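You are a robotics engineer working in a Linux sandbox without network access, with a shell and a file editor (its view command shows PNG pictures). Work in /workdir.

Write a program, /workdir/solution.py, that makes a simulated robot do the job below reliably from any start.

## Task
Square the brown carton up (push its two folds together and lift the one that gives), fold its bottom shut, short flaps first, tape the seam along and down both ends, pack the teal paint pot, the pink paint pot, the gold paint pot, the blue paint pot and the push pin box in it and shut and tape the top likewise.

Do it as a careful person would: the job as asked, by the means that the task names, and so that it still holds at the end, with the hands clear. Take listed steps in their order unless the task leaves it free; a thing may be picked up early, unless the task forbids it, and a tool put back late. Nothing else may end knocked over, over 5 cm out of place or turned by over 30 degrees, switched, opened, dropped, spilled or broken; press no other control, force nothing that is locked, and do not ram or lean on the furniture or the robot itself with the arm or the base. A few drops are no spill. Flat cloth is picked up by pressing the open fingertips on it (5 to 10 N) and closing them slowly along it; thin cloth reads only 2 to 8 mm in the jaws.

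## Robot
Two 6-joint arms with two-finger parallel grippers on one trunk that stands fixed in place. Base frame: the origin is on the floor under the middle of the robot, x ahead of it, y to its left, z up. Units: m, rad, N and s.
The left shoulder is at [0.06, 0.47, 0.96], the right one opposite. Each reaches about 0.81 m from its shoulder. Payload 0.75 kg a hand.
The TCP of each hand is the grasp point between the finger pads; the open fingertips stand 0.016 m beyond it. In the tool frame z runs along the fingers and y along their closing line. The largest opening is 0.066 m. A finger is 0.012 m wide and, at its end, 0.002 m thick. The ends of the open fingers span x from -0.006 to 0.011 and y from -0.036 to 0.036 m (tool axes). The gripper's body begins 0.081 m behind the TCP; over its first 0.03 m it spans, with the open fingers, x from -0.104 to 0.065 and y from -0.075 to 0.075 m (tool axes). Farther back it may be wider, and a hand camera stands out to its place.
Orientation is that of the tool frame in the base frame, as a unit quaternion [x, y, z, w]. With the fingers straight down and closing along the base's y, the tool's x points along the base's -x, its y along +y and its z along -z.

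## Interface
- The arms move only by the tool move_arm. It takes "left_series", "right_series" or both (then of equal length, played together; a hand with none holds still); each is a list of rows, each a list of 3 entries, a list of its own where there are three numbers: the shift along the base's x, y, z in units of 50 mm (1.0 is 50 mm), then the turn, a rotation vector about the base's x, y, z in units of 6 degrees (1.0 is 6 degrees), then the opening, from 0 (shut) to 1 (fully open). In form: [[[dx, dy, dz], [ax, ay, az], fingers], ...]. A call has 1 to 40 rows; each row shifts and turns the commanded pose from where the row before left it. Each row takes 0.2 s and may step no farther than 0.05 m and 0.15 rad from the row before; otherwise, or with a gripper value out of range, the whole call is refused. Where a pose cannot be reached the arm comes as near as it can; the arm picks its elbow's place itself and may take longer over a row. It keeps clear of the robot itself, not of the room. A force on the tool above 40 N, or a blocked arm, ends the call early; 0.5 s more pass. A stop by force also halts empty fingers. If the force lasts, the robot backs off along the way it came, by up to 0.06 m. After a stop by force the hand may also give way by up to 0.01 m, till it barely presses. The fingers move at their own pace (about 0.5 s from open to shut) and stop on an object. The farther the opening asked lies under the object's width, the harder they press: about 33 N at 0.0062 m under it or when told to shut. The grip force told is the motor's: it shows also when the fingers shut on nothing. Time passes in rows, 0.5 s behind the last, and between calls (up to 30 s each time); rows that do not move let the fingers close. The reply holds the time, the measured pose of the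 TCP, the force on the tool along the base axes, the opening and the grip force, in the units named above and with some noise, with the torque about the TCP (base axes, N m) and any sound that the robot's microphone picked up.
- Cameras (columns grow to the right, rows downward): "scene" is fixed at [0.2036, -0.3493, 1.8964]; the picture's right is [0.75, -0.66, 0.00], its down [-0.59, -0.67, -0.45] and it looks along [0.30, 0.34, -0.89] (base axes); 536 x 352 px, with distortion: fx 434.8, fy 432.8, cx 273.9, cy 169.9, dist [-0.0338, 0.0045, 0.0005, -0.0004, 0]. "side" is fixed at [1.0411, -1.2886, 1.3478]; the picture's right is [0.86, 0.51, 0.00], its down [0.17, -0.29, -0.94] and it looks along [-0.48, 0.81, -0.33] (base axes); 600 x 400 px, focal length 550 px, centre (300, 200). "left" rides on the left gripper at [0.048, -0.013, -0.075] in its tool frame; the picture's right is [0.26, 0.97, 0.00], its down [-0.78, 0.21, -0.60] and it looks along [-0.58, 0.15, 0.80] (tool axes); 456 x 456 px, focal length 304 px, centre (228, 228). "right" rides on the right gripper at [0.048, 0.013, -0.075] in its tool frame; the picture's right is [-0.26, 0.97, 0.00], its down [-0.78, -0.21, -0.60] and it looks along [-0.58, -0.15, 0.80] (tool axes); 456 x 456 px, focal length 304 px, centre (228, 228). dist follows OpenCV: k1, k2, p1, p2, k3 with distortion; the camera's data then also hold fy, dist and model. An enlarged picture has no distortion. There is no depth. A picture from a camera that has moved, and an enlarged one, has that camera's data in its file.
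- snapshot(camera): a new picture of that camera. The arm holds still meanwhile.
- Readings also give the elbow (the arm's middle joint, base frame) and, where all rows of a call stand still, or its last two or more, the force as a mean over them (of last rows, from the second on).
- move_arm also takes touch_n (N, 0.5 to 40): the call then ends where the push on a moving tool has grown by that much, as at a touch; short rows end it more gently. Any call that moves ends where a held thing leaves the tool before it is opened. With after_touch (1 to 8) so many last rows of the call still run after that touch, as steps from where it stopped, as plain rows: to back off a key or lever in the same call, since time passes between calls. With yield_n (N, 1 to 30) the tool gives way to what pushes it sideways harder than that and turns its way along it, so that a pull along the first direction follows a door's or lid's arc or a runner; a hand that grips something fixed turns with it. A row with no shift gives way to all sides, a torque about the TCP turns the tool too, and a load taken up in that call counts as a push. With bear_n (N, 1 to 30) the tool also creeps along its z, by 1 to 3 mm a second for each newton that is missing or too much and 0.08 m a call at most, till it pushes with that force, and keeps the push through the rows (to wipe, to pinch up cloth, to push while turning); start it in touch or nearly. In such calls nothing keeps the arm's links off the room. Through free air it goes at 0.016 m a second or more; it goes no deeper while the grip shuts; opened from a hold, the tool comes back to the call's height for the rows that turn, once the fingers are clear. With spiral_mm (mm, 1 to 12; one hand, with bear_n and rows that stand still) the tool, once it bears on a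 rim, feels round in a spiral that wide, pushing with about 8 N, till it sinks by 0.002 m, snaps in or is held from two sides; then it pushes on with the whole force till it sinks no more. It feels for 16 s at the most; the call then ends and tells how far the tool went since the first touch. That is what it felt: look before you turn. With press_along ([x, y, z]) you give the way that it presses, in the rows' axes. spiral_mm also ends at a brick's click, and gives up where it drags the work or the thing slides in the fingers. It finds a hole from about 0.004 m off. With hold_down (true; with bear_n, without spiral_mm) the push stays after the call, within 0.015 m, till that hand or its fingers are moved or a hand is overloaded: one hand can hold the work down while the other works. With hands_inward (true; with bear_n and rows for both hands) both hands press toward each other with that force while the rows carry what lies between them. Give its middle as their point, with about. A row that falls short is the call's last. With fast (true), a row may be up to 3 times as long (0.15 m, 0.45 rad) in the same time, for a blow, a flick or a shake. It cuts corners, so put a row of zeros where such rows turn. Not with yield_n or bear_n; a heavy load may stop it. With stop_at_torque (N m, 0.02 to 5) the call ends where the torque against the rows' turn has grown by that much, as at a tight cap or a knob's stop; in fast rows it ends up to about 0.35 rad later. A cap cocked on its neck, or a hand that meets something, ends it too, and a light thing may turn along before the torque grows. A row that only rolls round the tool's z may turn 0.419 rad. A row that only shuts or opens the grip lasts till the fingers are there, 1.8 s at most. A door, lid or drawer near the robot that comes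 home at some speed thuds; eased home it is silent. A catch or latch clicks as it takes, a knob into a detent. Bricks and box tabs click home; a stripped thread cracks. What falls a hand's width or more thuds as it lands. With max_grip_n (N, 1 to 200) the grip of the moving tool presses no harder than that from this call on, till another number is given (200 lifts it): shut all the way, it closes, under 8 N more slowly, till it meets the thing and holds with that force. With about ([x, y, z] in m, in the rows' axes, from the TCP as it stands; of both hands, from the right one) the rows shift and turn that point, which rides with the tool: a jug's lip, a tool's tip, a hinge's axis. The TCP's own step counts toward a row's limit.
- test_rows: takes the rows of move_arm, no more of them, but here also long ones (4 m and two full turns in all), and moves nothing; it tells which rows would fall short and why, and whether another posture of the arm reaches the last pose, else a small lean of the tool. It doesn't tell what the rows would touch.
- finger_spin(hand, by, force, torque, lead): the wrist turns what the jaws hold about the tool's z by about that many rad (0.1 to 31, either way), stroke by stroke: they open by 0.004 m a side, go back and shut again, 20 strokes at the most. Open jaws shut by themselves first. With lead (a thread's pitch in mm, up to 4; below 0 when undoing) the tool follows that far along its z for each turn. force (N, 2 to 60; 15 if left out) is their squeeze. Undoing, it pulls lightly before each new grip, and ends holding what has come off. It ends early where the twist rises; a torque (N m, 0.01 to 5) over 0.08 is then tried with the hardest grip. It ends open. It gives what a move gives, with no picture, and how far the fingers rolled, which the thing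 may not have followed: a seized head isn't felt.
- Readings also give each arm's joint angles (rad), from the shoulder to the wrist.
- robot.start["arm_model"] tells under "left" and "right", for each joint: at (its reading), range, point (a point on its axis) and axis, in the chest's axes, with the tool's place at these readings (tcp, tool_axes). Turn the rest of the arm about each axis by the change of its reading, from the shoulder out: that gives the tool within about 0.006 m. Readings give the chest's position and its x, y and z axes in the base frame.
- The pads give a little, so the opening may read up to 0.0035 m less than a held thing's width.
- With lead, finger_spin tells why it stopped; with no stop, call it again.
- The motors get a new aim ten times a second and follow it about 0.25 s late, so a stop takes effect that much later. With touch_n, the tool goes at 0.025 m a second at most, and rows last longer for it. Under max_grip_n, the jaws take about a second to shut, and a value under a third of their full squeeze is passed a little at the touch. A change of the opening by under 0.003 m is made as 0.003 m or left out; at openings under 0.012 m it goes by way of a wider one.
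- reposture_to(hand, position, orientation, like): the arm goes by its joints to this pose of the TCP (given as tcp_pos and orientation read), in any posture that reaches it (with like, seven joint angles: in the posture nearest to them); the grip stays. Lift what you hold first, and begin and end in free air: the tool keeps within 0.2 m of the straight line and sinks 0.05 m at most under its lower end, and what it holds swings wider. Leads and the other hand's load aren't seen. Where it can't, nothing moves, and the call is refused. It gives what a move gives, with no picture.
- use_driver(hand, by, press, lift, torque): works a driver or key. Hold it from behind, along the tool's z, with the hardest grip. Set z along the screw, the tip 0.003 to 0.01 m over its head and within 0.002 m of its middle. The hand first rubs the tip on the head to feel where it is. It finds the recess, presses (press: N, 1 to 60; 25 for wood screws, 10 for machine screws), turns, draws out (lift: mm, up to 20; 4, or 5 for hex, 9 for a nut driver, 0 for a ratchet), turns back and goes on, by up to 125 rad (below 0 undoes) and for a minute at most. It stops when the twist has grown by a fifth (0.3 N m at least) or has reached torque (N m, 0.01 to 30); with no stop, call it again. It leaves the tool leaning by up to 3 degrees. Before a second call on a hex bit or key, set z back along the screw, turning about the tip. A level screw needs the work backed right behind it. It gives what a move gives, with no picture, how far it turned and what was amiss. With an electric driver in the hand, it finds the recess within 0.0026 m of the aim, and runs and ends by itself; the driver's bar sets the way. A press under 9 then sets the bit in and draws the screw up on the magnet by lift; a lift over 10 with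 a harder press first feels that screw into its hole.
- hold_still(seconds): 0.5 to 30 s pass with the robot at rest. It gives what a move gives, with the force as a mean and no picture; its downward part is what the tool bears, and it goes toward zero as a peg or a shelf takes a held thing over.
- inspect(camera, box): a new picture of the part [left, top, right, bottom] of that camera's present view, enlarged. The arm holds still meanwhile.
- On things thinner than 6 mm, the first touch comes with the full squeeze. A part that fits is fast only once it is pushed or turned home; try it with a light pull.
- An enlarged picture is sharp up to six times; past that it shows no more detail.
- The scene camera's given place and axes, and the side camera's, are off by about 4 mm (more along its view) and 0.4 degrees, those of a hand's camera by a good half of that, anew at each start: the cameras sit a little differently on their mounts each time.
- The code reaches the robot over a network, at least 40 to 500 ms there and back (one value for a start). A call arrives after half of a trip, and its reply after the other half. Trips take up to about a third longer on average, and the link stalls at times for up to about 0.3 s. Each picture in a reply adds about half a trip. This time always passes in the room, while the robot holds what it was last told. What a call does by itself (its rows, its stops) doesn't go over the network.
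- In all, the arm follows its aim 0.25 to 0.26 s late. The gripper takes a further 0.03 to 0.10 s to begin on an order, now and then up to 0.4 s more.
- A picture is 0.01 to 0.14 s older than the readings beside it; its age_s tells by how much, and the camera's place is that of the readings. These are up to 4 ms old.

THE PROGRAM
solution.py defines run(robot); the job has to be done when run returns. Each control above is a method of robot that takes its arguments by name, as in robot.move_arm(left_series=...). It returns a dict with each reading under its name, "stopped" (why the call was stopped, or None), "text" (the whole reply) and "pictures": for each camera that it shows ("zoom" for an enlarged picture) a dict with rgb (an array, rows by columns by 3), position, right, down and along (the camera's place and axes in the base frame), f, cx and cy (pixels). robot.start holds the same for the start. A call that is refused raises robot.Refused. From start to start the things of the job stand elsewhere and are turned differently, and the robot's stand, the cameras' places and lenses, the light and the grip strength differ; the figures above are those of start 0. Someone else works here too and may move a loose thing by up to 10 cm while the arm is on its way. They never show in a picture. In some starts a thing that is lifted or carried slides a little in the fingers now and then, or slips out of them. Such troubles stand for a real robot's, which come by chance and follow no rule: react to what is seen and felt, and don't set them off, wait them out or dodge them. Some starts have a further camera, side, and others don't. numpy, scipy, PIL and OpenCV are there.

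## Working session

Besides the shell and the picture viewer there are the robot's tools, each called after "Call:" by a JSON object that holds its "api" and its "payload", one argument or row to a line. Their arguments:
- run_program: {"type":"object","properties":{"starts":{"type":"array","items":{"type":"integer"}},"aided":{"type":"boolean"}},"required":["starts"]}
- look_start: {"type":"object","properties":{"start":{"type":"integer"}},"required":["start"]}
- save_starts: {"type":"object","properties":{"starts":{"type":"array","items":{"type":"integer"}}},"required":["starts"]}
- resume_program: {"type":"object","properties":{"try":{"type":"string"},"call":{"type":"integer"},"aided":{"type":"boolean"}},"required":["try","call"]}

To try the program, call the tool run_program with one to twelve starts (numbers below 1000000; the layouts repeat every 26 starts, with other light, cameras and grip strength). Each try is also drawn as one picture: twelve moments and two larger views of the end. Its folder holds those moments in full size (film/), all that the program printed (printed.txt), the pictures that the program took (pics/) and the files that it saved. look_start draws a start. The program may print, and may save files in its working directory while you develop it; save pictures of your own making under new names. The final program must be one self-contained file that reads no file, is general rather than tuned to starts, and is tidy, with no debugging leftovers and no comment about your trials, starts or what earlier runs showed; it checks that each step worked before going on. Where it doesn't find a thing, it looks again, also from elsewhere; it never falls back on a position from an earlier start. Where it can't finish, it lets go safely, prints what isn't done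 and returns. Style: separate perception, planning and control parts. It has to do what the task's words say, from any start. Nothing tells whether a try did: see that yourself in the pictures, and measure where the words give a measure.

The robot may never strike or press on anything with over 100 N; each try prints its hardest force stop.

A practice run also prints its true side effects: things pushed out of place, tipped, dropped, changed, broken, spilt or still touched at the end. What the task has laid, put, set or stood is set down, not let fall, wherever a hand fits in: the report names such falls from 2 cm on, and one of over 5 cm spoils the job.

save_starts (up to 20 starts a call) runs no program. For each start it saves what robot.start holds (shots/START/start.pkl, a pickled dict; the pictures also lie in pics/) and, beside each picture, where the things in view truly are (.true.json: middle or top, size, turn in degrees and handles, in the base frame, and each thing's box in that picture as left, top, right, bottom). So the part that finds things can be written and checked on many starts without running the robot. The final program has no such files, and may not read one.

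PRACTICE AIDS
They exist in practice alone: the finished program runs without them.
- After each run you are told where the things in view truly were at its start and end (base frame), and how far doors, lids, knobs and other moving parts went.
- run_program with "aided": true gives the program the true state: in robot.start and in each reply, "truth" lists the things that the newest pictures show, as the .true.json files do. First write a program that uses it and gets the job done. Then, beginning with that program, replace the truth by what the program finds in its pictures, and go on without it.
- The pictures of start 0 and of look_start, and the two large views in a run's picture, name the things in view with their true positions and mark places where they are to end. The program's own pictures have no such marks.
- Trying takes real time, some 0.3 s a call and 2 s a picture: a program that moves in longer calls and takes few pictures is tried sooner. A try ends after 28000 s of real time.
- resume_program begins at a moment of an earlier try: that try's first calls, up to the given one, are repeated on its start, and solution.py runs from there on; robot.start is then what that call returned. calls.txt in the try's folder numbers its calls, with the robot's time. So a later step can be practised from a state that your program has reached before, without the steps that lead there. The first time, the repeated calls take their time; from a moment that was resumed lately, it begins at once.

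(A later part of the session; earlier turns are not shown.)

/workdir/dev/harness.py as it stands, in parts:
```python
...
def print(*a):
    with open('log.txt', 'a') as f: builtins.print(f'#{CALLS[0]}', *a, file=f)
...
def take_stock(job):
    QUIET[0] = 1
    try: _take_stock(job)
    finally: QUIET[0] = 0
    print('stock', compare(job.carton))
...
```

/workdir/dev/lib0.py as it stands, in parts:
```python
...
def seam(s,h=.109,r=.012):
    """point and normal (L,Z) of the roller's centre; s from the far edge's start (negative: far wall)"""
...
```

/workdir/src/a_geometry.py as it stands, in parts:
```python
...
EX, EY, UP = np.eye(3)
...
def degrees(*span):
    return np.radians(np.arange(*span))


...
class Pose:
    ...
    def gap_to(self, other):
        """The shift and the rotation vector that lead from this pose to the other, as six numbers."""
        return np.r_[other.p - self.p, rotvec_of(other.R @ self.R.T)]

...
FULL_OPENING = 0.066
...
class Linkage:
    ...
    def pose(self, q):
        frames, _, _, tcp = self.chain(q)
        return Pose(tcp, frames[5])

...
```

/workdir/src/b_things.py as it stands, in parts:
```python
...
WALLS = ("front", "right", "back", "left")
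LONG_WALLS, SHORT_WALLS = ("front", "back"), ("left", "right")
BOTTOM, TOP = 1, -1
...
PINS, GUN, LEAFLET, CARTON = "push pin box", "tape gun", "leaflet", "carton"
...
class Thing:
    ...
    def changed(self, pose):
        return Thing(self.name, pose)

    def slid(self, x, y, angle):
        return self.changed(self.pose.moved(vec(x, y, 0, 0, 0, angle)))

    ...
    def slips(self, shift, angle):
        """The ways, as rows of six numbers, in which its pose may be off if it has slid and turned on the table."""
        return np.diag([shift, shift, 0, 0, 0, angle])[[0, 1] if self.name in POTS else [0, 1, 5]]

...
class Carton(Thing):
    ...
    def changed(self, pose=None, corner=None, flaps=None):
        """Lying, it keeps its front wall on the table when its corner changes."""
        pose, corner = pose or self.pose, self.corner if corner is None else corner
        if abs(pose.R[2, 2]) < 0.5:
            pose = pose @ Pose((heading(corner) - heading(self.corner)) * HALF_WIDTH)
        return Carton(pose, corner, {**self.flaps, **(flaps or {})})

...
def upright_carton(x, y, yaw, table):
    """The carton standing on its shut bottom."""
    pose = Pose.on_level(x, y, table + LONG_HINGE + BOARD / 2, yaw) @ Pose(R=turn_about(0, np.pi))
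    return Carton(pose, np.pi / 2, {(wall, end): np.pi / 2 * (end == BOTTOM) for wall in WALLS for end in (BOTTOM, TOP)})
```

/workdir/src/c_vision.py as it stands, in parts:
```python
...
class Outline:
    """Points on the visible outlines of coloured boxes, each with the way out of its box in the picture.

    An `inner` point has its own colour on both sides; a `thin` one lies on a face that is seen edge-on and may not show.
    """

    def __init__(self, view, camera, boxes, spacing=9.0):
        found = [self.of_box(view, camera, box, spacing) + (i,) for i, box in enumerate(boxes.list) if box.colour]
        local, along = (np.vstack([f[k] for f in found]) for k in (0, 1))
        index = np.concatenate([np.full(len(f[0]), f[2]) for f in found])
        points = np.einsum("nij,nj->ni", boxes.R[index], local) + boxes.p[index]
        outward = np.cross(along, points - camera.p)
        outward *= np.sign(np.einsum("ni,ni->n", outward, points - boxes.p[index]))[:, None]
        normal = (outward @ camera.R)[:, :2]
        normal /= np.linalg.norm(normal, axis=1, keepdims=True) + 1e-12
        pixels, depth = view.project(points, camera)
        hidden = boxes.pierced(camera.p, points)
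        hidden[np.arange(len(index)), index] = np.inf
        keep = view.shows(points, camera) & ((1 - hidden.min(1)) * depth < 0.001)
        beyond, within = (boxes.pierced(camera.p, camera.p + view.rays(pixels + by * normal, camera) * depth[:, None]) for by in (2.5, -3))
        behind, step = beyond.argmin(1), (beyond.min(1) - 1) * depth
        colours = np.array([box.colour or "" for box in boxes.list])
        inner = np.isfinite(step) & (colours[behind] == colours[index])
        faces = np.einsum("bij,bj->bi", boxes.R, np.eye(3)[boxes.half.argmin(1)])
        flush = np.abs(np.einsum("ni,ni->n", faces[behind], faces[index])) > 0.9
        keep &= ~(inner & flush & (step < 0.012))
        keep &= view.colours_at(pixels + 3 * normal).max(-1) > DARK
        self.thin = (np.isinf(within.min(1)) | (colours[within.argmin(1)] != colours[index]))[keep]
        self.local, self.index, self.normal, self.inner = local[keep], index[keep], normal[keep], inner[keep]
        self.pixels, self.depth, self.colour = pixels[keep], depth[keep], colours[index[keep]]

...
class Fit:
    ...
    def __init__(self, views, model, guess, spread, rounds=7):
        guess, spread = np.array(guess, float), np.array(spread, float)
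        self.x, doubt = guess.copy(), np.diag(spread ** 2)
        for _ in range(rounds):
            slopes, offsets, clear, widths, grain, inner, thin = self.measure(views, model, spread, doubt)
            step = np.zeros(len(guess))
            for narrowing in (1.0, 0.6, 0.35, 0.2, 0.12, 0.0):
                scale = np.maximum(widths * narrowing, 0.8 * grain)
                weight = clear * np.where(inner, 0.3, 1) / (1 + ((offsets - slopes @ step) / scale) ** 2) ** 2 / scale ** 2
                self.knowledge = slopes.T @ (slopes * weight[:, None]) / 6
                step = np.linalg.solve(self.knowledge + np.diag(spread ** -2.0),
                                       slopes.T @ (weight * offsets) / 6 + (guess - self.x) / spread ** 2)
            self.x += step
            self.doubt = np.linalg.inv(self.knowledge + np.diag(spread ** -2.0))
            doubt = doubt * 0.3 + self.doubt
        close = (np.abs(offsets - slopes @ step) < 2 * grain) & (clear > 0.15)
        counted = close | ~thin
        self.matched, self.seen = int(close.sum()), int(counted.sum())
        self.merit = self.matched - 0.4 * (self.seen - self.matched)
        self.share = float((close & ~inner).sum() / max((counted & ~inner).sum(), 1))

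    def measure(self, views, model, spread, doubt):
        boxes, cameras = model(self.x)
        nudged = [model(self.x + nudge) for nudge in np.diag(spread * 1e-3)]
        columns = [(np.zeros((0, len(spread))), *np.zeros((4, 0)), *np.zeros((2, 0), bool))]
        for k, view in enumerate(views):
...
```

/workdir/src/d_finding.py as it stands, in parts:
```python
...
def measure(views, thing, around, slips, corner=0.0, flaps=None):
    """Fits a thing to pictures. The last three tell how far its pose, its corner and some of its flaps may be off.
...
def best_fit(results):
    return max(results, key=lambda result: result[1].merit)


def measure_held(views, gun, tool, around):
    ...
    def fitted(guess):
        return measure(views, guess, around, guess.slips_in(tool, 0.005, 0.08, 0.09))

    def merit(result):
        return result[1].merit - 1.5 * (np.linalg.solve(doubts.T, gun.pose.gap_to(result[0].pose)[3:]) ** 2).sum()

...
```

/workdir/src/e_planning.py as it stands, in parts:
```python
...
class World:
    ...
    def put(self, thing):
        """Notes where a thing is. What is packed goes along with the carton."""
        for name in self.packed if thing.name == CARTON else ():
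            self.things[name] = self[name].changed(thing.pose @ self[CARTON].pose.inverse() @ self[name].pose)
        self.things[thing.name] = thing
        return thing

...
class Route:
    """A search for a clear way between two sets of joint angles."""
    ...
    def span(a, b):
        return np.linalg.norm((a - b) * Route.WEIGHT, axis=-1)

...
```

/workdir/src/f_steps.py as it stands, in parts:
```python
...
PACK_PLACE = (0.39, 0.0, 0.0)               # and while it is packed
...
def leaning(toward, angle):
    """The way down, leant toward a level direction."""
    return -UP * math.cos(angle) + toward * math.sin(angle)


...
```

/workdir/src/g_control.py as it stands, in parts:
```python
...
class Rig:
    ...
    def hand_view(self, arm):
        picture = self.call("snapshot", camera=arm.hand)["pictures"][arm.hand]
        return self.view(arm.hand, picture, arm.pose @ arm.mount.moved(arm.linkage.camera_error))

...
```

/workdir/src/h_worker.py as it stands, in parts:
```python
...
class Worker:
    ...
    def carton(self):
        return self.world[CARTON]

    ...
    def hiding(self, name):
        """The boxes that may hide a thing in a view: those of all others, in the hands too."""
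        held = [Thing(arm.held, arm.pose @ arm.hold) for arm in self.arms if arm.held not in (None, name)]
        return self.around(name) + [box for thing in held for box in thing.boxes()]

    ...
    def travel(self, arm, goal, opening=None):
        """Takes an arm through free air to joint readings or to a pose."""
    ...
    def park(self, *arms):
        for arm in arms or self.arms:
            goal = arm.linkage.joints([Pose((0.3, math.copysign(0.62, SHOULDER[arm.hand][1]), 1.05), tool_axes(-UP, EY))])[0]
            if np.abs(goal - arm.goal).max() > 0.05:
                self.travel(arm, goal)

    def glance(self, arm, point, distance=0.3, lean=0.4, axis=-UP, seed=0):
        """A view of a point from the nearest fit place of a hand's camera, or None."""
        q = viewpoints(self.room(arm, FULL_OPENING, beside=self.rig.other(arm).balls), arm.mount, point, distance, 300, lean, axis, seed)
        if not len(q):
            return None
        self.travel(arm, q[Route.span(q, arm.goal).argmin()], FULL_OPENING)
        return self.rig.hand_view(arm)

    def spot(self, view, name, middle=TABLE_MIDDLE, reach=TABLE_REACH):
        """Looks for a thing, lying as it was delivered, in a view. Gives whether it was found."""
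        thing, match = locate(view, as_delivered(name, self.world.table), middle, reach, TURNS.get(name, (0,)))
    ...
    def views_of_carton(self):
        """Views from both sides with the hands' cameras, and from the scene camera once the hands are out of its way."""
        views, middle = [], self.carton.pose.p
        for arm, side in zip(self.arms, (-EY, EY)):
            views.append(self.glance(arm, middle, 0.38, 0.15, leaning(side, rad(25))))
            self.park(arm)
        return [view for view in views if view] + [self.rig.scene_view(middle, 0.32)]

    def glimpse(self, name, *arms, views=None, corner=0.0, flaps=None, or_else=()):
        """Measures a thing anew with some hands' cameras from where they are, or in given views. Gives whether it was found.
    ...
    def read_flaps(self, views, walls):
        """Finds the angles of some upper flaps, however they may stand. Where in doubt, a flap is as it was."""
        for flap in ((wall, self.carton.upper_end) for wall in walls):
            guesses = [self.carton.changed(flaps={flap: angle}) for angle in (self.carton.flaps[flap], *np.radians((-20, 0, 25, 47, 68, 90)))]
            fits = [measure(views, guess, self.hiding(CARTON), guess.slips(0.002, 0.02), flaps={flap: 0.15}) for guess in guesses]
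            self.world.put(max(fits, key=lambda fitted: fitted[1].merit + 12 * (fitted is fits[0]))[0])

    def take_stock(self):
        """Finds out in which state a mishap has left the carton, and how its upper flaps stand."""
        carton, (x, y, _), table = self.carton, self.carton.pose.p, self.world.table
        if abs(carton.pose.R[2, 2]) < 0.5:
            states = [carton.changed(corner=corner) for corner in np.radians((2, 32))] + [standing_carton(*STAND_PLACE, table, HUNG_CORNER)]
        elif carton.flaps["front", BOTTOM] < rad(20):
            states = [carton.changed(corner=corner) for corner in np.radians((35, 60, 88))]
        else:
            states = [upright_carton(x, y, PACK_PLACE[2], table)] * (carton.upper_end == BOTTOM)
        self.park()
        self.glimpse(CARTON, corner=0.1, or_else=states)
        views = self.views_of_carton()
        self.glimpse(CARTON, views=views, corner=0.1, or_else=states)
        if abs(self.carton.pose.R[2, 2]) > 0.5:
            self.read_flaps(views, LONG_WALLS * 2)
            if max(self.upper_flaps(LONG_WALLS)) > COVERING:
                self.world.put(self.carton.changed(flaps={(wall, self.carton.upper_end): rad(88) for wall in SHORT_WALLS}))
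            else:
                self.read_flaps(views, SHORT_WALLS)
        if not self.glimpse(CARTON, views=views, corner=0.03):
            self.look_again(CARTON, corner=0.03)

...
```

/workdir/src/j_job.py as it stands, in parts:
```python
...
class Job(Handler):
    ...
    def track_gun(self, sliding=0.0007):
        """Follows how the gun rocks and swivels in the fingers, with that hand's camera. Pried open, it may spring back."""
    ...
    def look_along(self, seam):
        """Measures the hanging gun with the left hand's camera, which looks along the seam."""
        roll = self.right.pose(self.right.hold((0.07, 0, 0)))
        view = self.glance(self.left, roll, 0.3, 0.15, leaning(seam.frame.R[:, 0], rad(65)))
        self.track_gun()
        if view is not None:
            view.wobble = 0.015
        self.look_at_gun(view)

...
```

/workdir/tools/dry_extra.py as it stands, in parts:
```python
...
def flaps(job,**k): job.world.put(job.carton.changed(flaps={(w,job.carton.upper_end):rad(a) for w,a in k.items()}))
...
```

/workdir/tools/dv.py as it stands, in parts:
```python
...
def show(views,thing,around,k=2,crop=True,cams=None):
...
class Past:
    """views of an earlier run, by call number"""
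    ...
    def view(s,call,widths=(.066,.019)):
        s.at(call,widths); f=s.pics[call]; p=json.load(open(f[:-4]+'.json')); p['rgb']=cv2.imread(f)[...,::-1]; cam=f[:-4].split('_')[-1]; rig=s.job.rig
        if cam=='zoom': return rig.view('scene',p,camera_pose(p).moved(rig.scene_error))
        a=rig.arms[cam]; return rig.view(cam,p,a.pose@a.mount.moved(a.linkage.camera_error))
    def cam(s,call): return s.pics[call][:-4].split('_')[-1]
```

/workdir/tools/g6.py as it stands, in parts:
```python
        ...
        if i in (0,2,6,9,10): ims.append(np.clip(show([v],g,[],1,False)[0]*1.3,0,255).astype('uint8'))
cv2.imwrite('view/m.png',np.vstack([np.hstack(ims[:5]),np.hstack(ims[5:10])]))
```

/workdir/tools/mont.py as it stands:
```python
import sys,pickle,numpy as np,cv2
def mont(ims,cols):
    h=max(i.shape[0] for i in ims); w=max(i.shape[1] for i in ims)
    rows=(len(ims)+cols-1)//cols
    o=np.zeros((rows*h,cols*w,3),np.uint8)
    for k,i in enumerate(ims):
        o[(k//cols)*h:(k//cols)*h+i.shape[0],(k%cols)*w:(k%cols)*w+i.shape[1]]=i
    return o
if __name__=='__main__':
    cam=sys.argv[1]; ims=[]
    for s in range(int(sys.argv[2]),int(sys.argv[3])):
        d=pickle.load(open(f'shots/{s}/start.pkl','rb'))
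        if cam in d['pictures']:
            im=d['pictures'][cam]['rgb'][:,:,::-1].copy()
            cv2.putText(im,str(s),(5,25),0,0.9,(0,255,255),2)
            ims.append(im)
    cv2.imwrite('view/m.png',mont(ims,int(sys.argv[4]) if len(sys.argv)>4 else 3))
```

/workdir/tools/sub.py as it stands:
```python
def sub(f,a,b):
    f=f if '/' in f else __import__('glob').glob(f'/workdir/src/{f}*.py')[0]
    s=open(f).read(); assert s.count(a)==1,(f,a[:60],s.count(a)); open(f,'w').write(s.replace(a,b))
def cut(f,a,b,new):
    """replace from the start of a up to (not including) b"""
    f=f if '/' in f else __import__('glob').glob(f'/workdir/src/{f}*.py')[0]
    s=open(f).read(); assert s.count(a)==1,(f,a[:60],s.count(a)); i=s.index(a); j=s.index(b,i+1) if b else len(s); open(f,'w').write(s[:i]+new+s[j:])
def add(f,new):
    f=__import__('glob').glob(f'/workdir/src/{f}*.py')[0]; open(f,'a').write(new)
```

```bash
cd /workdir && grep -n "stock\|STOCK\|trouble\|FAIL" runs/155_start115/log.txt | cut -c1-260; echo; grep -n "stock\|STOCK\|trouble\|FAIL" runs/153_start116/log.txt | cut -c1-260; cat tools/dv.py; cat src/b_things.py
```

```text
99:#1022 trouble with moving the carton: the hands cannot get at the carton's walls
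101:#1029 > take_stock  | TRUE 
102:#1037 stock EST corner 88.3 bT=83 bB=90 fT=91 fB=90 lT=88 lB=89 rT=88 rB=90 front 391.0 -119.2 792.2 yaw 151.0 | TRUE  front ([0.386, -0.123, 0.79], 151.0, 90)
104:#1037 trouble with moving the carton: the hands cannot get at the carton's walls
106:#1044 > take_stock  | TRUE 
107:#1052 stock EST corner 88.3 bT=83 bB=90 fT=22 fB=90 lT=88 lB=89 rT=88 rB=90 front 390.2 -119.4 792.2 yaw 150.8 | TRUE  front ([0.386, -0.123, 0.79], 151.0, 90)
109:#1052 trouble with moving the carton: the hands cannot get at the carton's walls
111:#1059 > take_stock  | TRUE 
112:#1067 stock EST corner 88.2 bT=87 bB=90 fT=90 fB=90 lT=88 lB=89 rT=88 rB=90 front 391.0 -119.2 792.2 yaw 150.6 | TRUE  front ([0.386, -0.123, 0.79], 151.0, 90)
118:    job.bring_to((.52,-.13,rad(-20))); job.take_stock(); job.bring_to(WORK_PLACE)

46:#151 STOCK TEST EST corner 87.3 bT=2 bB=-6 lT=-2 front 341.6 -56.4 865.3 yaw -55.6 | TRUE  front ([0.339, -0.061, 0.864], -56.0, 90)
47:#151 > take_stock  | TRUE 
48:#168 stock FAILS the carton is not as it should be
49:#168 stock cpu 15
116:#314 STOCK TEST EST corner 88.7 bB=49 fB=52 lT=-2 lB=88 rT=3 rB=86 front 401.2 -110.6 865.3 yaw -25.8 | TRUE  front ([0.401, -0.119, 0.864], -26.0, 90)
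117:#314 > take_stock  | TRUE 
118:#322 stock EST corner 89.3 bB=50 fB=62 lT=-2 lB=88 rT=3 rB=88 front 401.3 -112.6 865.3 yaw -25.5 | TRUE  front ([0.401, -0.119, 0.864], -26.0, 90)
119:#322 stock cpu 9
"""helpers for offline work with the sources"""
import sys,pickle,json,glob,time,os
sys.path.insert(0,'/workdir/tools')
from mont import mont
for f in sorted(glob.glob('/workdir/src/*.py')): exec(compile(open(f).read(),f,'exec'))
np.set_printoptions(precision=3,suppress=True,linewidth=200)
campose=camera_pose
def truths(s):
    T={}
    for f in glob.glob(f'/workdir/shots/{s}/pics/*.true.json'):
        for t in json.load(open(f))['things']: T[t['name']]=t
    return T
def drawfit(view,cam,boxes,im=None,gain=1.2):
    im=np.clip(view.rgb[...,::-1]*255*gain,0,255).astype('uint8').copy() if im is None else im
    o=Outline(view,cam,boxes)
    if len(o.index):
        off,cl=o.search(view,np.full(len(o.index),4.))
        for p,i,d,c in zip(o.pixels,o.inner,off,cl):
            cv2.circle(im,tuple(int(round(v*8)) for v in p),10,((255,128,0) if i else (0,255,0)) if abs(d)<2 and c>.15 else (0,0,255),-1,cv2.LINE_AA,3)
    return im
def layout(s):
    D=pickle.load(open('/workdir/view/worlds.pkl','rb'))[s]; w=World()
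    for n,(x,y,a) in D.items():
        w.put(flat_carton(x,y,a,.74) if n==CARTON else Thing(n,Pose.on_level(x,y,.74+GUN_MIDDLE*(n==GUN),a)))
    return w
LAYOUTS=list(range(14))+[20]
LK={h:Linkage(h) for h in HANDS}
class U_(pickle.Unpickler):
    def persistent_load(s, i): return None if i=='robot' else globals()[i]
def load(run,pat): return U_(open(sorted(glob.glob(f'/workdir/runs/{run}*/{pat}'))[0],'rb')).load()
def show(views,thing,around,k=2,crop=True,cams=None):
    ims=[]
    for i,v in enumerate(views):
        im=cv2.resize(np.clip(v.rgb[...,::-1]*300,0,255).astype('uint8'),None,fx=k,fy=k,interpolation=cv2.INTER_CUBIC)
        o=Outline(v,cams[i] if cams else v.pose,Boxes(thing.boxes()+[Box(b.name,b.pose,b.half,None,b.drum) for b in around]))
        if len(o.index):
            for p,inn,d,c in zip(o.pixels,o.inner,*o.search(v,np.full(len(o.index),4.))):
                cv2.circle(im,tuple(int(round(((x+.5)*k-.5)*8)) for x in p),12,((255,128,0) if inn else (0,255,0)) if abs(d)<2 and c>.15 else (255,0,255) if inn else (0,0,255),-1,cv2.LINE_AA,3)
            if crop:
                lo=np.maximum(o.pixels.min(0)-30,0).astype(int)*k; hi=(o.pixels.max(0)+30).astype(int)*k; im=im[lo[1]:hi[1],lo[0]:hi[0]]
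        ims.append(im)
    return ims
class Past:
    """views of an earlier run, by call number"""
    def __init__(s,run,tag='surveyed'):
        s.d=sorted(glob.glob(f'/workdir/runs/{run}*'))[0]; s.job,s.T=load(run,f'cp_{tag}_*'); s.R=pickle.load(open(s.d+'/rec.pkl','rb'))
        calls=[l.split() for l in open(s.d+'/calls.txt')]; calls=[int(c[0]) for c in calls if c and c[-1] in('snapshot','inspect')]
        pics=sorted((f for f in glob.glob(s.d+'/pics/*.png') if not f.split('/')[-1].startswith('000')),key=lambda f:int(f.split('/')[-1].split('_')[0]))
        s.pics=dict(zip(calls[-len(pics):],pics)); s.log=open(s.d+'/log.txt').read().split('\n')
    def at(s,call,widths=(.066,.019)):
        for a,w in zip(s.job.arms,widths):
            r=[x for x in s.R if x[0]<=call and x[1]==a.hand]
            if r: a.q=r[-1][3]; a.goal=r[-1][2]
            a.width=w
    def view(s,call,widths=(.066,.019)):
        s.at(call,widths); f=s.pics[call]; p=json.load(open(f[:-4]+'.json')); p['rgb']=cv2.imread(f)[...,::-1]; cam=f[:-4].split('_')[-1]; rig=s.job.rig
        if cam=='zoom': return rig.view('scene',p,camera_pose(p).moved(rig.scene_error))
        a=rig.arms[cam]; return rig.view(cam,p,a.pose@a.mount.moved(a.linkage.camera_error))
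    def cam(s,call): return s.pics[call][:-4].split('_')[-1]


# ======================================================================================
# The things of the job
# ======================================================================================

USUAL_TABLE = 0.74                  # a first guess of the table's height
BOARD = 0.0034                      # thickness of the card
HALF_LENGTH, HALF_WIDTH = 0.105, 0.075
LONG_HINGE, SHORT_HINGE = 0.048, 0.044
FLAP, SLOT = 0.076, 0.003
WALLS = ("front", "right", "back", "left")
LONG_WALLS, SHORT_WALLS = ("front", "back"), ("left", "right")
BOTTOM, TOP = 1, -1

POTS = ("teal paint pot", "pink paint pot", "gold paint pot", "blue paint pot")
PINS, GUN, LEAFLET, CARTON = "push pin box", "tape gun", "leaflet", "carton"
ITEMS = POTS + (PINS,)
GUN_MIDDLE, ROLLER, ROLLER_RADIUS = 0.029, vec(0.1415, -0.0505, 0), 0.012
LEAN = Pose(R=turn_about(1, 0.49))


def drum(x, y, radius, low, high, colour=None):
    return Box.between(None, Pose(), (x - radius, y - radius, low), (x + radius, y + radius, high), colour, True)


def cuboid(low, high, colour=None, frame=Pose()):
    return Box.between(None, frame, low, high, colour)


SHAPES = {name: [drum(0, 0, 0.0255, 0.027, 0.0395, name.split()[0]), drum(0, 0, 0.024, 0, 0.027)] for name in POTS}
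SHAPES[PINS] = [cuboid((-0.025, -0.0375, 0), (0.025, 0.0375, 0.034), "purple")]
SHAPES[GUN] = [cuboid((-0.1515, -0.030, -0.016), (-0.0226, -0.008, 0.016), "red"), cuboid((-0.04, -0.028, -0.025), (-0.023, -0.01, -0.016), "red"),
               drum(0.0373, 0.0102, 0.0525, -0.024, 0.024, "tape"), drum(0.0373, 0.0102, 0.034, 0.0238, 0.0252, "hub"),
               cuboid((0.02, -0.0003, -0.024), (0.102, 0.0003, 0.024), "tape", Pose.on_level(0.0839, 0.0344, 0, rad(-62.5))),
               drum(*ROLLER[:2], ROLLER_RADIUS, -0.024, 0.024, "tape"), cuboid((0.134, -0.05, -0.025), (0.152, -0.037, 0.0255)),
               cuboid((-0.04, -0.042, -GUN_MIDDLE), (0.14, 0.005, -0.025))]
PRYING = np.radians((12, -9.5, -2))     # how a push on the roller of the tipped gun may turn it in the fingers, in its own axes
GUN_MARKS = {"red": np.array(list(itertools.product(np.linspace(-0.148, -0.026, 10), (-0.028, -0.01), (-0.014, 0.014)))),
             "tape": np.array([heading(angle) * 0.05 + (0.0373, 0.0102, z) for angle in degrees(0, 360, 20) for z in (-0.022, 0.022)])}
SHAPES[LEAFLET] = [cuboid((0, -0.21, 0), (0.002, 0.21, 0.1), "print", LEAN),
                   cuboid((0, -0.21, 0.1), (0.002, 0.21, 0.304), None, LEAN),
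                   cuboid((0.004, -0.21, 0), (0.06, 0.21, 0.25), None, LEAN), cuboid((0.1, -0.21, 0), (0.193, 0.21, 0.17))]


def fits_in(name, opening):
    """Whether a gripper's opening is that at which it holds a thing."""
    return 0.016 < opening < 0.028 if name == GUN else 0.042 < opening < 0.056


class Thing:
    """A loose thing of one of the known shapes."""

    def __init__(self, name, pose):
        self.name, self.pose = name, pose

    def changed(self, pose):
        return Thing(self.name, pose)

    def slid(self, x, y, angle):
        return self.changed(self.pose.moved(vec(x, y, 0, 0, 0, angle)))

    def is_near(self, pose, distance, angle):
        gap = self.pose.gap_to(pose)
        return np.linalg.norm(gap[:2]) < distance and abs(gap[5]) < angle

    def slips(self, shift, angle):
        """The ways, as rows of six numbers, in which its pose may be off if it has slid and turned on the table."""
        return np.diag([shift, shift, 0, 0, 0, angle])[[0, 1] if self.name in POTS else [0, 1, 5]]

    def slips_in(self, tool, shift, swivel, rock=0.03):
        """The like for a thing between the fingers, which swivels about their closing line and rocks across it."""
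        shifts = [np.r_[axis * by, 0, 0, 0] for axis, by in zip(tool.R.T, (shift, shift / 2, shift))]
        return np.array(shifts + [np.r_[np.cross(axis, self.pose.p - tool.p), axis] * by for axis, by in zip(tool.R.T, (rock, swivel, rock))])

    def boxes(self):
        return [Box(self.name, self.pose @ part.pose, part.half, part.colour, part.drum) for part in SHAPES[self.name]]


class Carton(Thing):
    """Four walls and eight flaps. Its frame lies in its middle, x along the long walls, z from top to bottom.

    `corner` is the angle between the front and the left wall; a flap's angle is 0 in line with its wall
    and a right angle when shut. Flaps are named (wall, end), the end being BOTTOM or TOP.
    """

    def __init__(self, pose, corner, flaps=None):
        super().__init__(CARTON, pose)
        self.corner = corner
        self.flaps = dict(flaps or {(wall, end): 0.0 for wall in WALLS for end in (-1, 1)})

    def changed(self, pose=None, corner=None, flaps=None):
        """Lying, it keeps its front wall on the table when its corner changes."""
        pose, corner = pose or self.pose, self.corner if corner is None else corner
        if abs(pose.R[2, 2]) < 0.5:
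            pose = pose @ Pose((heading(corner) - heading(self.corner)) * HALF_WIDTH)
        return Carton(pose, corner, {**self.flaps, **(flaps or {})})

    @property
    def upper_end(self):
        return BOTTOM if self.pose.R[2, 2] > 0 else TOP

    @property
    def floor(self):
        """A level frame on the inner bottom flaps of the upright carton."""
        return Pose.on_level(*self.pose((0, 0, SHORT_HINGE - BOARD / 2)), self.pose.yaw)

    def holds(self, thing):
        return np.all(np.abs(self.pose.inverse()(thing.pose.p)[:2]) < (HALF_LENGTH - 0.01, HALF_WIDTH - 0.01))

    def wall_frame(self, wall):
        """In the middle of a wall's inner face: x along it, y inward, z toward the bottom."""
        slant = heading(self.corner)
        middle, yaw = {"front": (-slant * HALF_WIDTH, 0), "back": (slant * HALF_WIDTH, np.pi),
                           "right": (EX * HALF_LENGTH, self.corner),
                           "left": (-EX * HALF_LENGTH, self.corner + np.pi)}[wall]
        return self.pose @ Pose.on_level(*middle, yaw)

    def flap_frame(self, wall, end, angle=None):
        """In the middle of a flap's hinge: x along the hinge, y toward its inner face, `end` * z along the flap."""
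        angle = self.flaps[wall, end] if angle is None else angle
        hinge = LONG_HINGE if wall in LONG_WALLS else SHORT_HINGE
        return self.wall_frame(wall) @ Pose((0, -BOARD / 2, end * hinge), turn_about(0, -end * angle))

    def boxes(self):
        out = []
        for wall in WALLS:
            half, hinge = (HALF_LENGTH, LONG_HINGE) if wall in LONG_WALLS else (HALF_WIDTH, SHORT_HINGE)
            out.append(Box.between(wall, self.wall_frame(wall), (-half, -BOARD, -hinge), (half, 0, hinge), "card"))
            for end in (-1, 1):
                out.append(Box.between((wall, end), self.flap_frame(wall, end), (SLOT - half, -BOARD / 2, 0),
                                       (half - SLOT, BOARD / 2, end * FLAP), "card"))
        return out


def sprung_back(angle):
    """The angle that a crease keeps after it was bent so far."""
    return math.copysign(0.65 * max(abs(angle) - rad(11), 0), angle)


def flat_carton(x, y, yaw, table, corner=rad(2)):
    """The carton lying on its front wall, whose middle is at x, y; yaw is the way from its left to its right fold."""
    front = Pose.on_level(x, y, table + BOARD, yaw) @ Pose(R=turn_about(0, np.pi / 2))
    return Carton(front @ Pose(heading(corner) * HALF_WIDTH), corner)


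def as_delivered(name, table):
    """A thing in the state in which it awaits the robot, put at the origin."""
    if name == CARTON:
        return flat_carton(0, 0, rad(-90), table)
    return Thing(name, Pose((0, 0, table + GUN_MIDDLE * (name == GUN))))


def standing_carton(x, y, yaw, table, corner=np.pi / 2):
    """The carton standing bottom up on its open top flaps."""
    return Carton(Pose.on_level(x, y, table + LONG_HINGE + FLAP, yaw), corner)


def upright_carton(x, y, yaw, table):
    """The carton standing on its shut bottom."""
    pose = Pose.on_level(x, y, table + LONG_HINGE + BOARD / 2, yaw) @ Pose(R=turn_about(0, np.pi))
    return Carton(pose, np.pi / 2, {(wall, end): np.pi / 2 * (end == BOTTOM) for wall in WALLS for end in (BOTTOM, TOP)})
```

```bash
cd /workdir && ls runs/155_start115 | head -20; cat > tools/rf.py <<'E'
from dv import *
def views_at(P,calls,wob=0):
    return [P.view(c,(.066,.066)) for c in calls]
P=Past('155_start115','done')
print([(c,P.cam(c)) for c in P.pics if c>1028])
P2=Past('153_start116','square')
print([(c,P2.cam(c)) for c in P2.pics if 150<c<170 or 313<c<324])
E
PYTHONPATH=tools python3 tools/rf.py
```

```text
calls.txt
cp_done_1022.pkl
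film
film.png
log.txt
pics
printed.txt
rec.pkl
solution.py
ts_1015.pkl
ts_1017.pkl
ts_1019.pkl
ts_1021.pklTraceback (most recent call last):
  File "/workdir/tools/rf.py", line 1, in <module>
    from dv import *
  File "/workdir/tools/dv.py", line 4, in <module>
    from mont import mont
  File "/workdir/tools/mont.py", line 1, in <module>
    import sys,pickle,numpy as np,cv2
ModuleNotFoundError: No module named 'cv2'
```

```bash
cd /workdir && echo $PYTHONPATH; python3 tools/rf.py
```

```text
[(1030, 'zoom'), (1032, 'left'), (1035, 'right'), (1037, 'zoom'), (1045, 'zoom'), (1047, 'left'), (1050, 'right'), (1052, 'zoom'), (1060, 'zoom'), (1062, 'left'), (1065, 'right'), (1067, 'zoom')]
[(152, 'zoom'), (154, 'left'), (157, 'right'), (159, 'zoom'), (160, 'zoom'), (161, 'zoom'), (163, 'left'), (166, 'right'), (168, 'zoom'), (169, 'zoom'), (315, 'zoom'), (317, 'left'), (320, 'right'), (322, 'zoom')]
```

```bash
cd /workdir && cat > tools/rf.py <<'E'
from dv import *
P=Past('155_start115','done'); job=P.job
V=[P.view(c,(.066,.066)) for c in (1047,1050,1052)]
job.left.held=job.right.held=None
job.glimpse(CARTON,views=V,corner=.05)
c=job.carton
print({k:round(math.degrees(v)) for k,v in c.flaps.items()})
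ims=[]
for wall in LONG_WALLS:
  flap=(wall,TOP)
  for a in (-20,0,25,47,68,90):
    g=c.changed(flaps={flap:rad(a)})
    t,f=measure(V,g,job.hiding(CARTON),g.slips(.002,.02),flaps={flap:.15})
    print(wall,a,round(math.degrees(t.flaps[flap])),f.matched,f.seen,round(f.merit,1),round(f.share,2))
    if wall=='front' and a in(25,90): ims+=show(V,t,job.hiding(CARTON),k=1)
cv2.imwrite('view/m.png',mont(ims,3))
E
python3 tools/rf.py
```

```text
{('front', -1): 90, ('front', 1): 90, ('right', -1): 90, ('right', 1): 90, ('back', -1): 90, ('back', 1): 90, ('left', -1): 90, ('left', 1): 89}
front -20 -17 275 455 203.0 0.69
front 0 2 253 437 179.4 0.7
front 25 22 284 413 232.4 0.72
front 47 46 279 448 211.4 0.73
front 68 66 273 409 218.6 0.73
front 90 92 250 357 207.2 0.71
back -20 -22 229 477 129.8 0.55
back 0 2 193 443 93.0 0.51
back 25 28 212 464 111.2 0.6
back 47 51 248 459 163.6 0.65
back 68 72 250 414 184.4 0.68
back 90 88 243 345 202.2 0.72
```

View /workdir/view/m.png

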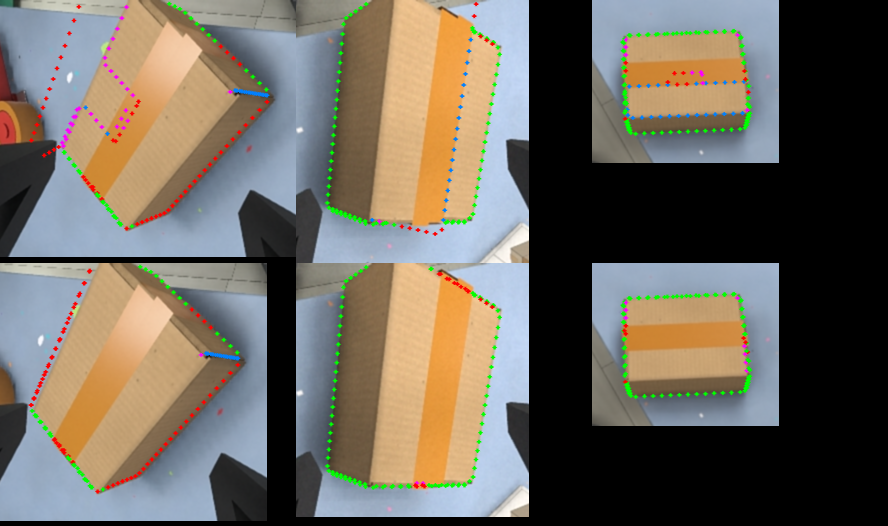

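```bash
cd /workdir && grep -n "wobble" src/*.py | cut -c1-170; cat > tools/rf.py <<'E'
from dv import *
def table(job,V,walls,c):
    for wall in walls:
        flap=(wall,c.upper_end); row=[]
        for a in (-20,0,25,47,68,90):
            g=c.changed(flaps={flap:rad(a)})
            t,f=measure(V,g,job.hiding(CARTON),g.slips(.002,.02),flaps={flap:.15})
            row.append(f'{math.degrees(t.flaps[flap]):4.0f}: {f.matched:3d}-{f.seen-f.matched:3d} {f.share:.2f}')
        print(f'{wall:6}',' | '.join(row))
for run,tag,sets in (('155_start115','done',((1032,1035,1037),(1047,1050,1052),(1062,1065,1067))),('153_start116','square',((154,157,159),(163,166,168))),('153_start116','bottom',((317,320,322),))):
  for calls in sets:
    P=Past(run,tag); job=P.job
    V=[P.view(c,(.066,.066)) for c in calls]
    for v in V[:2]: v.wobble=.012
    job.left.held=job.right.held=None
    print(run,calls,job.glimpse(CARTON,views=V,corner=.05),{k[0][0]:round(math.degrees(v)) for k,v in job.carton.flaps.items() if k[1]==job.carton.upper_end})
    table(job,V,WALLS if tag!='done' else LONG_WALLS,job.carton)
E
python3 tools/rf.py
```

```text
src/c_vision.py:30:    `wobble` tells how far the camera may be turned from the pose that is given.
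src/c_vision.py:33:    def __init__(self, picture, pose, hiding=(np.zeros((0, 3)), np.zeros(0)), gain=1.0, wobble=0.0):
src/c_vision.py:35:        self.pose, self.hiding, self.wobble = pose, hiding, wobble
src/d_finding.py:66:    parts = [np.ones(len(slips)), [corner] * (corner > 0), list(flaps.values())] + [[view.wobble] * 3 * (view.wobble > 0) for view in views]
src/j_job.py:506:            view.wobble = 0.015
155_start115 (1032, 1035, 1037) True {'f': 90, 'r': 90, 'b': 90, 'l': 90}
front   -17: 297-157 0.78 |    0: 288-140 0.81 |   22: 310-101 0.82 |   46: 324-128 0.87 |   69: 331- 80 0.87 |   90: 305- 44 0.90
back    -21: 281-193 0.69 |    0: 248-196 0.68 |   28: 285-180 0.77 |   51: 299-159 0.83 |   72: 307-107 0.87 |   87: 298- 41 0.91
155_start115 (1047, 1050, 1052) True {'f': 90, 'r': 90, 'b': 90, 'l': 90}
front   -17: 297-158 0.77 |   -0: 284-145 0.79 |   22: 310-103 0.82 |   46: 323-127 0.87 |   66: 315- 95 0.87 |   90: 305- 46 0.90
back    -21: 282-194 0.70 |    0: 250-196 0.69 |   28: 288-178 0.78 |   51: 299-161 0.83 |   72: 307-108 0.87 |   87: 299- 42 0.92
155_start115 (1062, 1065, 1067) True {'f': 90, 'r': 90, 'b': 90, 'l': 90}
front   -17: 295-150 0.78 |   -0: 280-139 0.79 |   22: 303- 99 0.82 |   46: 316-124 0.87 |   66: 314- 88 0.88 |   90: 303- 41 0.90
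back    -21: 277-194 0.68 |    0: 246-194 0.68 |   28: 287-177 0.78 |   52: 300-159 0.83 |   72: 310-104 0.87 |   87: 295- 41 0.91
153_start116 (154, 157, 159) True {'f': -1, 'r': 0, 'b': -6, 'l': -1}
front   -20: 469-239 0.80 |   -2: 502-211 0.87 |   26: 412-237 0.80 |   47: 427-246 0.81 |   68: 412-258 0.81 |   88: 408-245 0.81
right   -20: 462-257 0.78 |   -0: 503-205 0.89 |   25: 429-240 0.84 |   46: 448-246 0.83 |   68: 438-247 0.81 |   89: 418-250 0.81
back     -8: 510-198 0.88 |   -8: 519-189 0.88 |   26: 427-246 0.76 |   44: 375-276 0.71 |   68: 349-294 0.70 |   91: 358-268 0.68
left    -20: 502-214 0.83 |   -3: 514-195 0.89 |   28: 465-215 0.84 |   47: 443-232 0.82 |   68: 433-230 0.82 |   91: 425-237 0.82
153_start116 (163, 166, 168) True {'f': -1, 'r': 0, 'b': -6, 'l': -1}
front   -20: 460-251 0.77 |   -2: 502-213 0.86 |   25: 411-243 0.80 |   47: 422-256 0.79 |   68: 408-266 0.79 |   88: 394-262 0.79
right   -19: 442-282 0.76 |   -0: 491-222 0.87 |   26: 446-254 0.82 |   46: 438-263 0.82 |   68: 428-266 0.79 |   89: 417-257 0.80
back     -8: 498-216 0.87 |   -8: 498-215 0.87 |   26: 420-258 0.75 |   45: 363-293 0.71 |   68: 338-309 0.70 |   91: 358-272 0.68
left    -21: 480-236 0.80 |    0: 496-216 0.86 |   28: 451-232 0.82 |   47: 439-240 0.80 |   68: 420-245 0.80 |   90: 415-245 0.81
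153_start116 (317, 320, 322) True {'f': 52, 'r': 86, 'b': 49, 'l': 88}
front   -20: 272-270 0.66 |    3: 300-178 0.76 |   28: 341-135 0.80 |   51: 353-121 0.82 |   56: 363-119 0.84 |   89: 300-143 0.77
right   -20: 302-218 0.66 |   -2: 303-216 0.67 |   25: 341-158 0.77 |   47: 351-178 0.76 |   68: 356-148 0.80 |   90: 356-121 0.82
back    -20: 279-246 0.60 |    5: 272-217 0.61 |   25: 309-151 0.67 |   49: 359-120 0.81 |   71: 300-165 0.79 |   89: 274-155 0.79
left    -20: 318-183 0.72 |    5: 320-162 0.75 |   27: 343-179 0.75 |   47: 349-180 0.77 |   68: 353-161 0.78 |   90: 352-121 0.82
```

```bash
cd /workdir && cat > /tmp/e.py <<'E'
from sub import *
sub('h','''    def glance(self, arm, point, distance=0.3, lean=0.4, axis=-UP, seed=0):''','''    def glance(self, arm, point, distance=0.3, lean=0.4, axis=-UP, seed=0, wobble=0.0):''')
sub('h','''        self.travel(arm, q[Route.span(q, arm.goal).argmin()], FULL_OPENING)
        return self.rig.hand_view(arm)
''','''        self.travel(arm, q[Route.span(q, arm.goal).argmin()], FULL_OPENING)
        view = self.rig.hand_view(arm)
        view.wobble = wobble
        return view
''')
sub('h','leaning(side, rad(25))))','leaning(side, rad(25)), wobble=0.012))')
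sub('j','''leaning(seam.frame.R[:, 0], rad(65)))
        self.track_gun()
        if view is not None:
            view.wobble = 0.015
''','''leaning(seam.frame.R[:, 0], rad(65)), wobble=0.015)
        self.track_gun()
''')
sub('h','key=lambda fitted: fitted[1].merit + 12 * (fitted is fits[0]))[0])','key=lambda fitted: fitted[1].merit(1.5) + 12 * (fitted is fits[0]))[0])')
sub('c','''        self.merit = self.matched - 0.4 * (self.seen - self.matched)
        self.share = float((close & ~inner).sum() / max((counted & ~inner).sum(), 1))
''','''        self.share = float((close & ~inner).sum() / max((counted & ~inner).sum(), 1))

    def merit(self, penalty=0.4):
        """How many points lie on edges, less a penalty for each that does not."""
        return self.matched - penalty * (self.seen - self.matched)
''')
sub('d','key=lambda result: result[1].merit)','key=lambda result: result[1].merit())')
sub('d','return result[1].merit - 1.5','return result[1].merit() - 1.5')
sub('c','''a `thin` one lies on a face that is seen edge-on and may not show.''','''a `thin` one lies on card that is seen edge-on and may not show.''')
sub('c','''        self.thin = (np.isinf(within.min(1)) | (colours[within.argmin(1)] != colours[index]))[keep]''','''        self.thin = ((colours[index] == "card") & (np.isinf(within.min(1)) | (colours[within.argmin(1)] != "card")))[keep]''')
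sub('h','''            states = [upright_carton(x, y, PACK_PLACE[2], table)] * (carton.upper_end == BOTTOM)
        self.park()
''','''            states = [upright_carton(x, y, PACK_PLACE[2], table)] * (carton.upper_end == BOTTOM)
        if abs(carton.pose.R[2, 2]) > 0.5:
            states += [carton.changed(flaps={(wall, carton.upper_end): long if wall in LONG_WALLS else short for wall in WALLS})
                       for short, long in np.radians(((0, 0), (88, 0), (88, 50)))]
        self.park()
''')
E
PYTHONPATH=$PYTHONPATH:tools python3 /tmp/e.py; grep -n "merit" src/*.py dev/harness.py | cut -c1-150
cat > tools/rf.py <<'E'
from dv import *
for run,tag,sets in (('155_start115','done',((1030,1032,1035,1037),(1045,1047,1050,1052))),('153_start116','square',((152,154,157,159),(161,163,166,168))),('153_start116','bottom',((315,317,320,322),))):
  for calls in sets:
   for wrong in ((58,90,90,90),(0,0,0,0),(50,88,50,88)):
    P=Past(run,tag); job=P.job
    V=[P.view(c,(.066,.066)) for c in calls]
    for v in V[1:3]: v.wobble=.012
    job.left.held=job.right.held=None
    job.park=lambda *a:None; job.views_of_carton=lambda:V[1:]; job.rig.scene_view=lambda *a:V[0]
    c=job.carton; t0=time.process_time()
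    job.world.put(c.slid(.03,-.02,.1).changed(flaps={(w,c.upper_end):rad(a) for w,a in zip(WALLS,wrong)}))
    try: job.take_stock()
    except Trouble as e: print('FAIL',e)
    print(run,calls[0],wrong,{k[0][0]:round(math.degrees(v)) for k,v in job.carton.flaps.items() if k[1]==job.carton.upper_end},(c.pose.gap_to(job.carton.pose)*1e3).round(),round(time.process_time()-t0))
E
python3 tools/rf.py
```

```text
src/c_vision.py:178:    def merit(self, penalty=0.4):
src/d_finding.py:86:    return max(results, key=lambda result: result[1].merit())
src/d_finding.py:104:    def merit(result):
src/d_finding.py:105:        return result[1].merit() - 1.5 * (np.linalg.solve(doubts.T, gun.pose.gap_to(result[0].pose)[3:]) ** 2).sum()
src/d_finding.py:113:        results.append(fitted(max(results, key=merit)[0]))
src/d_finding.py:114:    return max(results, key=merit)
src/h_worker.py:207:            self.world.put(max(fits, key=lambda fitted: fitted[1].merit(1.5) + 12 * (fitted is fits[0]))[0])
155_start115 1030 (58, 90, 90, 90) {'f': 90, 'r': 88, 'b': 86, 'l': 88} [-0.  0.  0. -0. -0. -7.] 11
155_start115 1030 (0, 0, 0, 0) {'f': 90, 'r': 88, 'b': 86, 'l': 88} [-0.  0.  0. -0. -0. -7.] 11
155_start115 1030 (50, 88, 50, 88) {'f': 90, 'r': 88, 'b': 86, 'l': 88} [-0.  0.  0. -0. -0. -7.] 11
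155_start115 1045 (58, 90, 90, 90) {'f': 90, 'r': 88, 'b': 87, 'l': 88} [-0.  0.  0. -0.  0. -8.] 11
155_start115 1045 (0, 0, 0, 0) {'f': 90, 'r': 88, 'b': 87, 'l': 88} [-0.  0.  0. -0.  0. -8.] 11
155_start115 1045 (50, 88, 50, 88) {'f': 90, 'r': 88, 'b': 87, 'l': 88} [-0.  0.  0. -0.  0. -8.] 11
153_start116 152 (58, 90, 90, 90) {'f': -2, 'r': -1, 'b': -8, 'l': -3} [-1.  2.  0.  0.  0. -0.] 17
153_start116 152 (0, 0, 0, 0) {'f': -2, 'r': -1, 'b': -8, 'l': -3} [-1.  2.  0.  0.  0. -0.] 19
153_start116 152 (50, 88, 50, 88) {'f': -2, 'r': -1, 'b': -8, 'l': -3} [-1.  2.  0.  0.  0. -0.] 16
153_start116 161 (58, 90, 90, 90) {'f': -2, 'r': -1, 'b': -8, 'l': -3} [-1.  2.  0.  0.  0. -1.] 17
153_start116 161 (0, 0, 0, 0) {'f': -2, 'r': -1, 'b': -8, 'l': -3} [-1.  2.  0.  0.  0. -1.] 20
153_start116 161 (50, 88, 50, 88) {'f': -2, 'r': -1, 'b': -8, 'l': -3} [-1.  2.  0.  0.  0. -1.] 17
153_start116 315 (58, 90, 90, 90) {'f': 56, 'r': 88, 'b': 49, 'l': 88} [-1. -1.  0.  0.  0.  2.] 13
153_start116 315 (0, 0, 0, 0) {'f': 56, 'r': 88, 'b': 49, 'l': 88} [-1. -1.  0.  0.  0.  2.] 14
153_start116 315 (50, 88, 50, 88) {'f': 56, 'r': 88, 'b': 49, 'l': 88} [-1. -1.  0.  0.  0.  2.] 14
```

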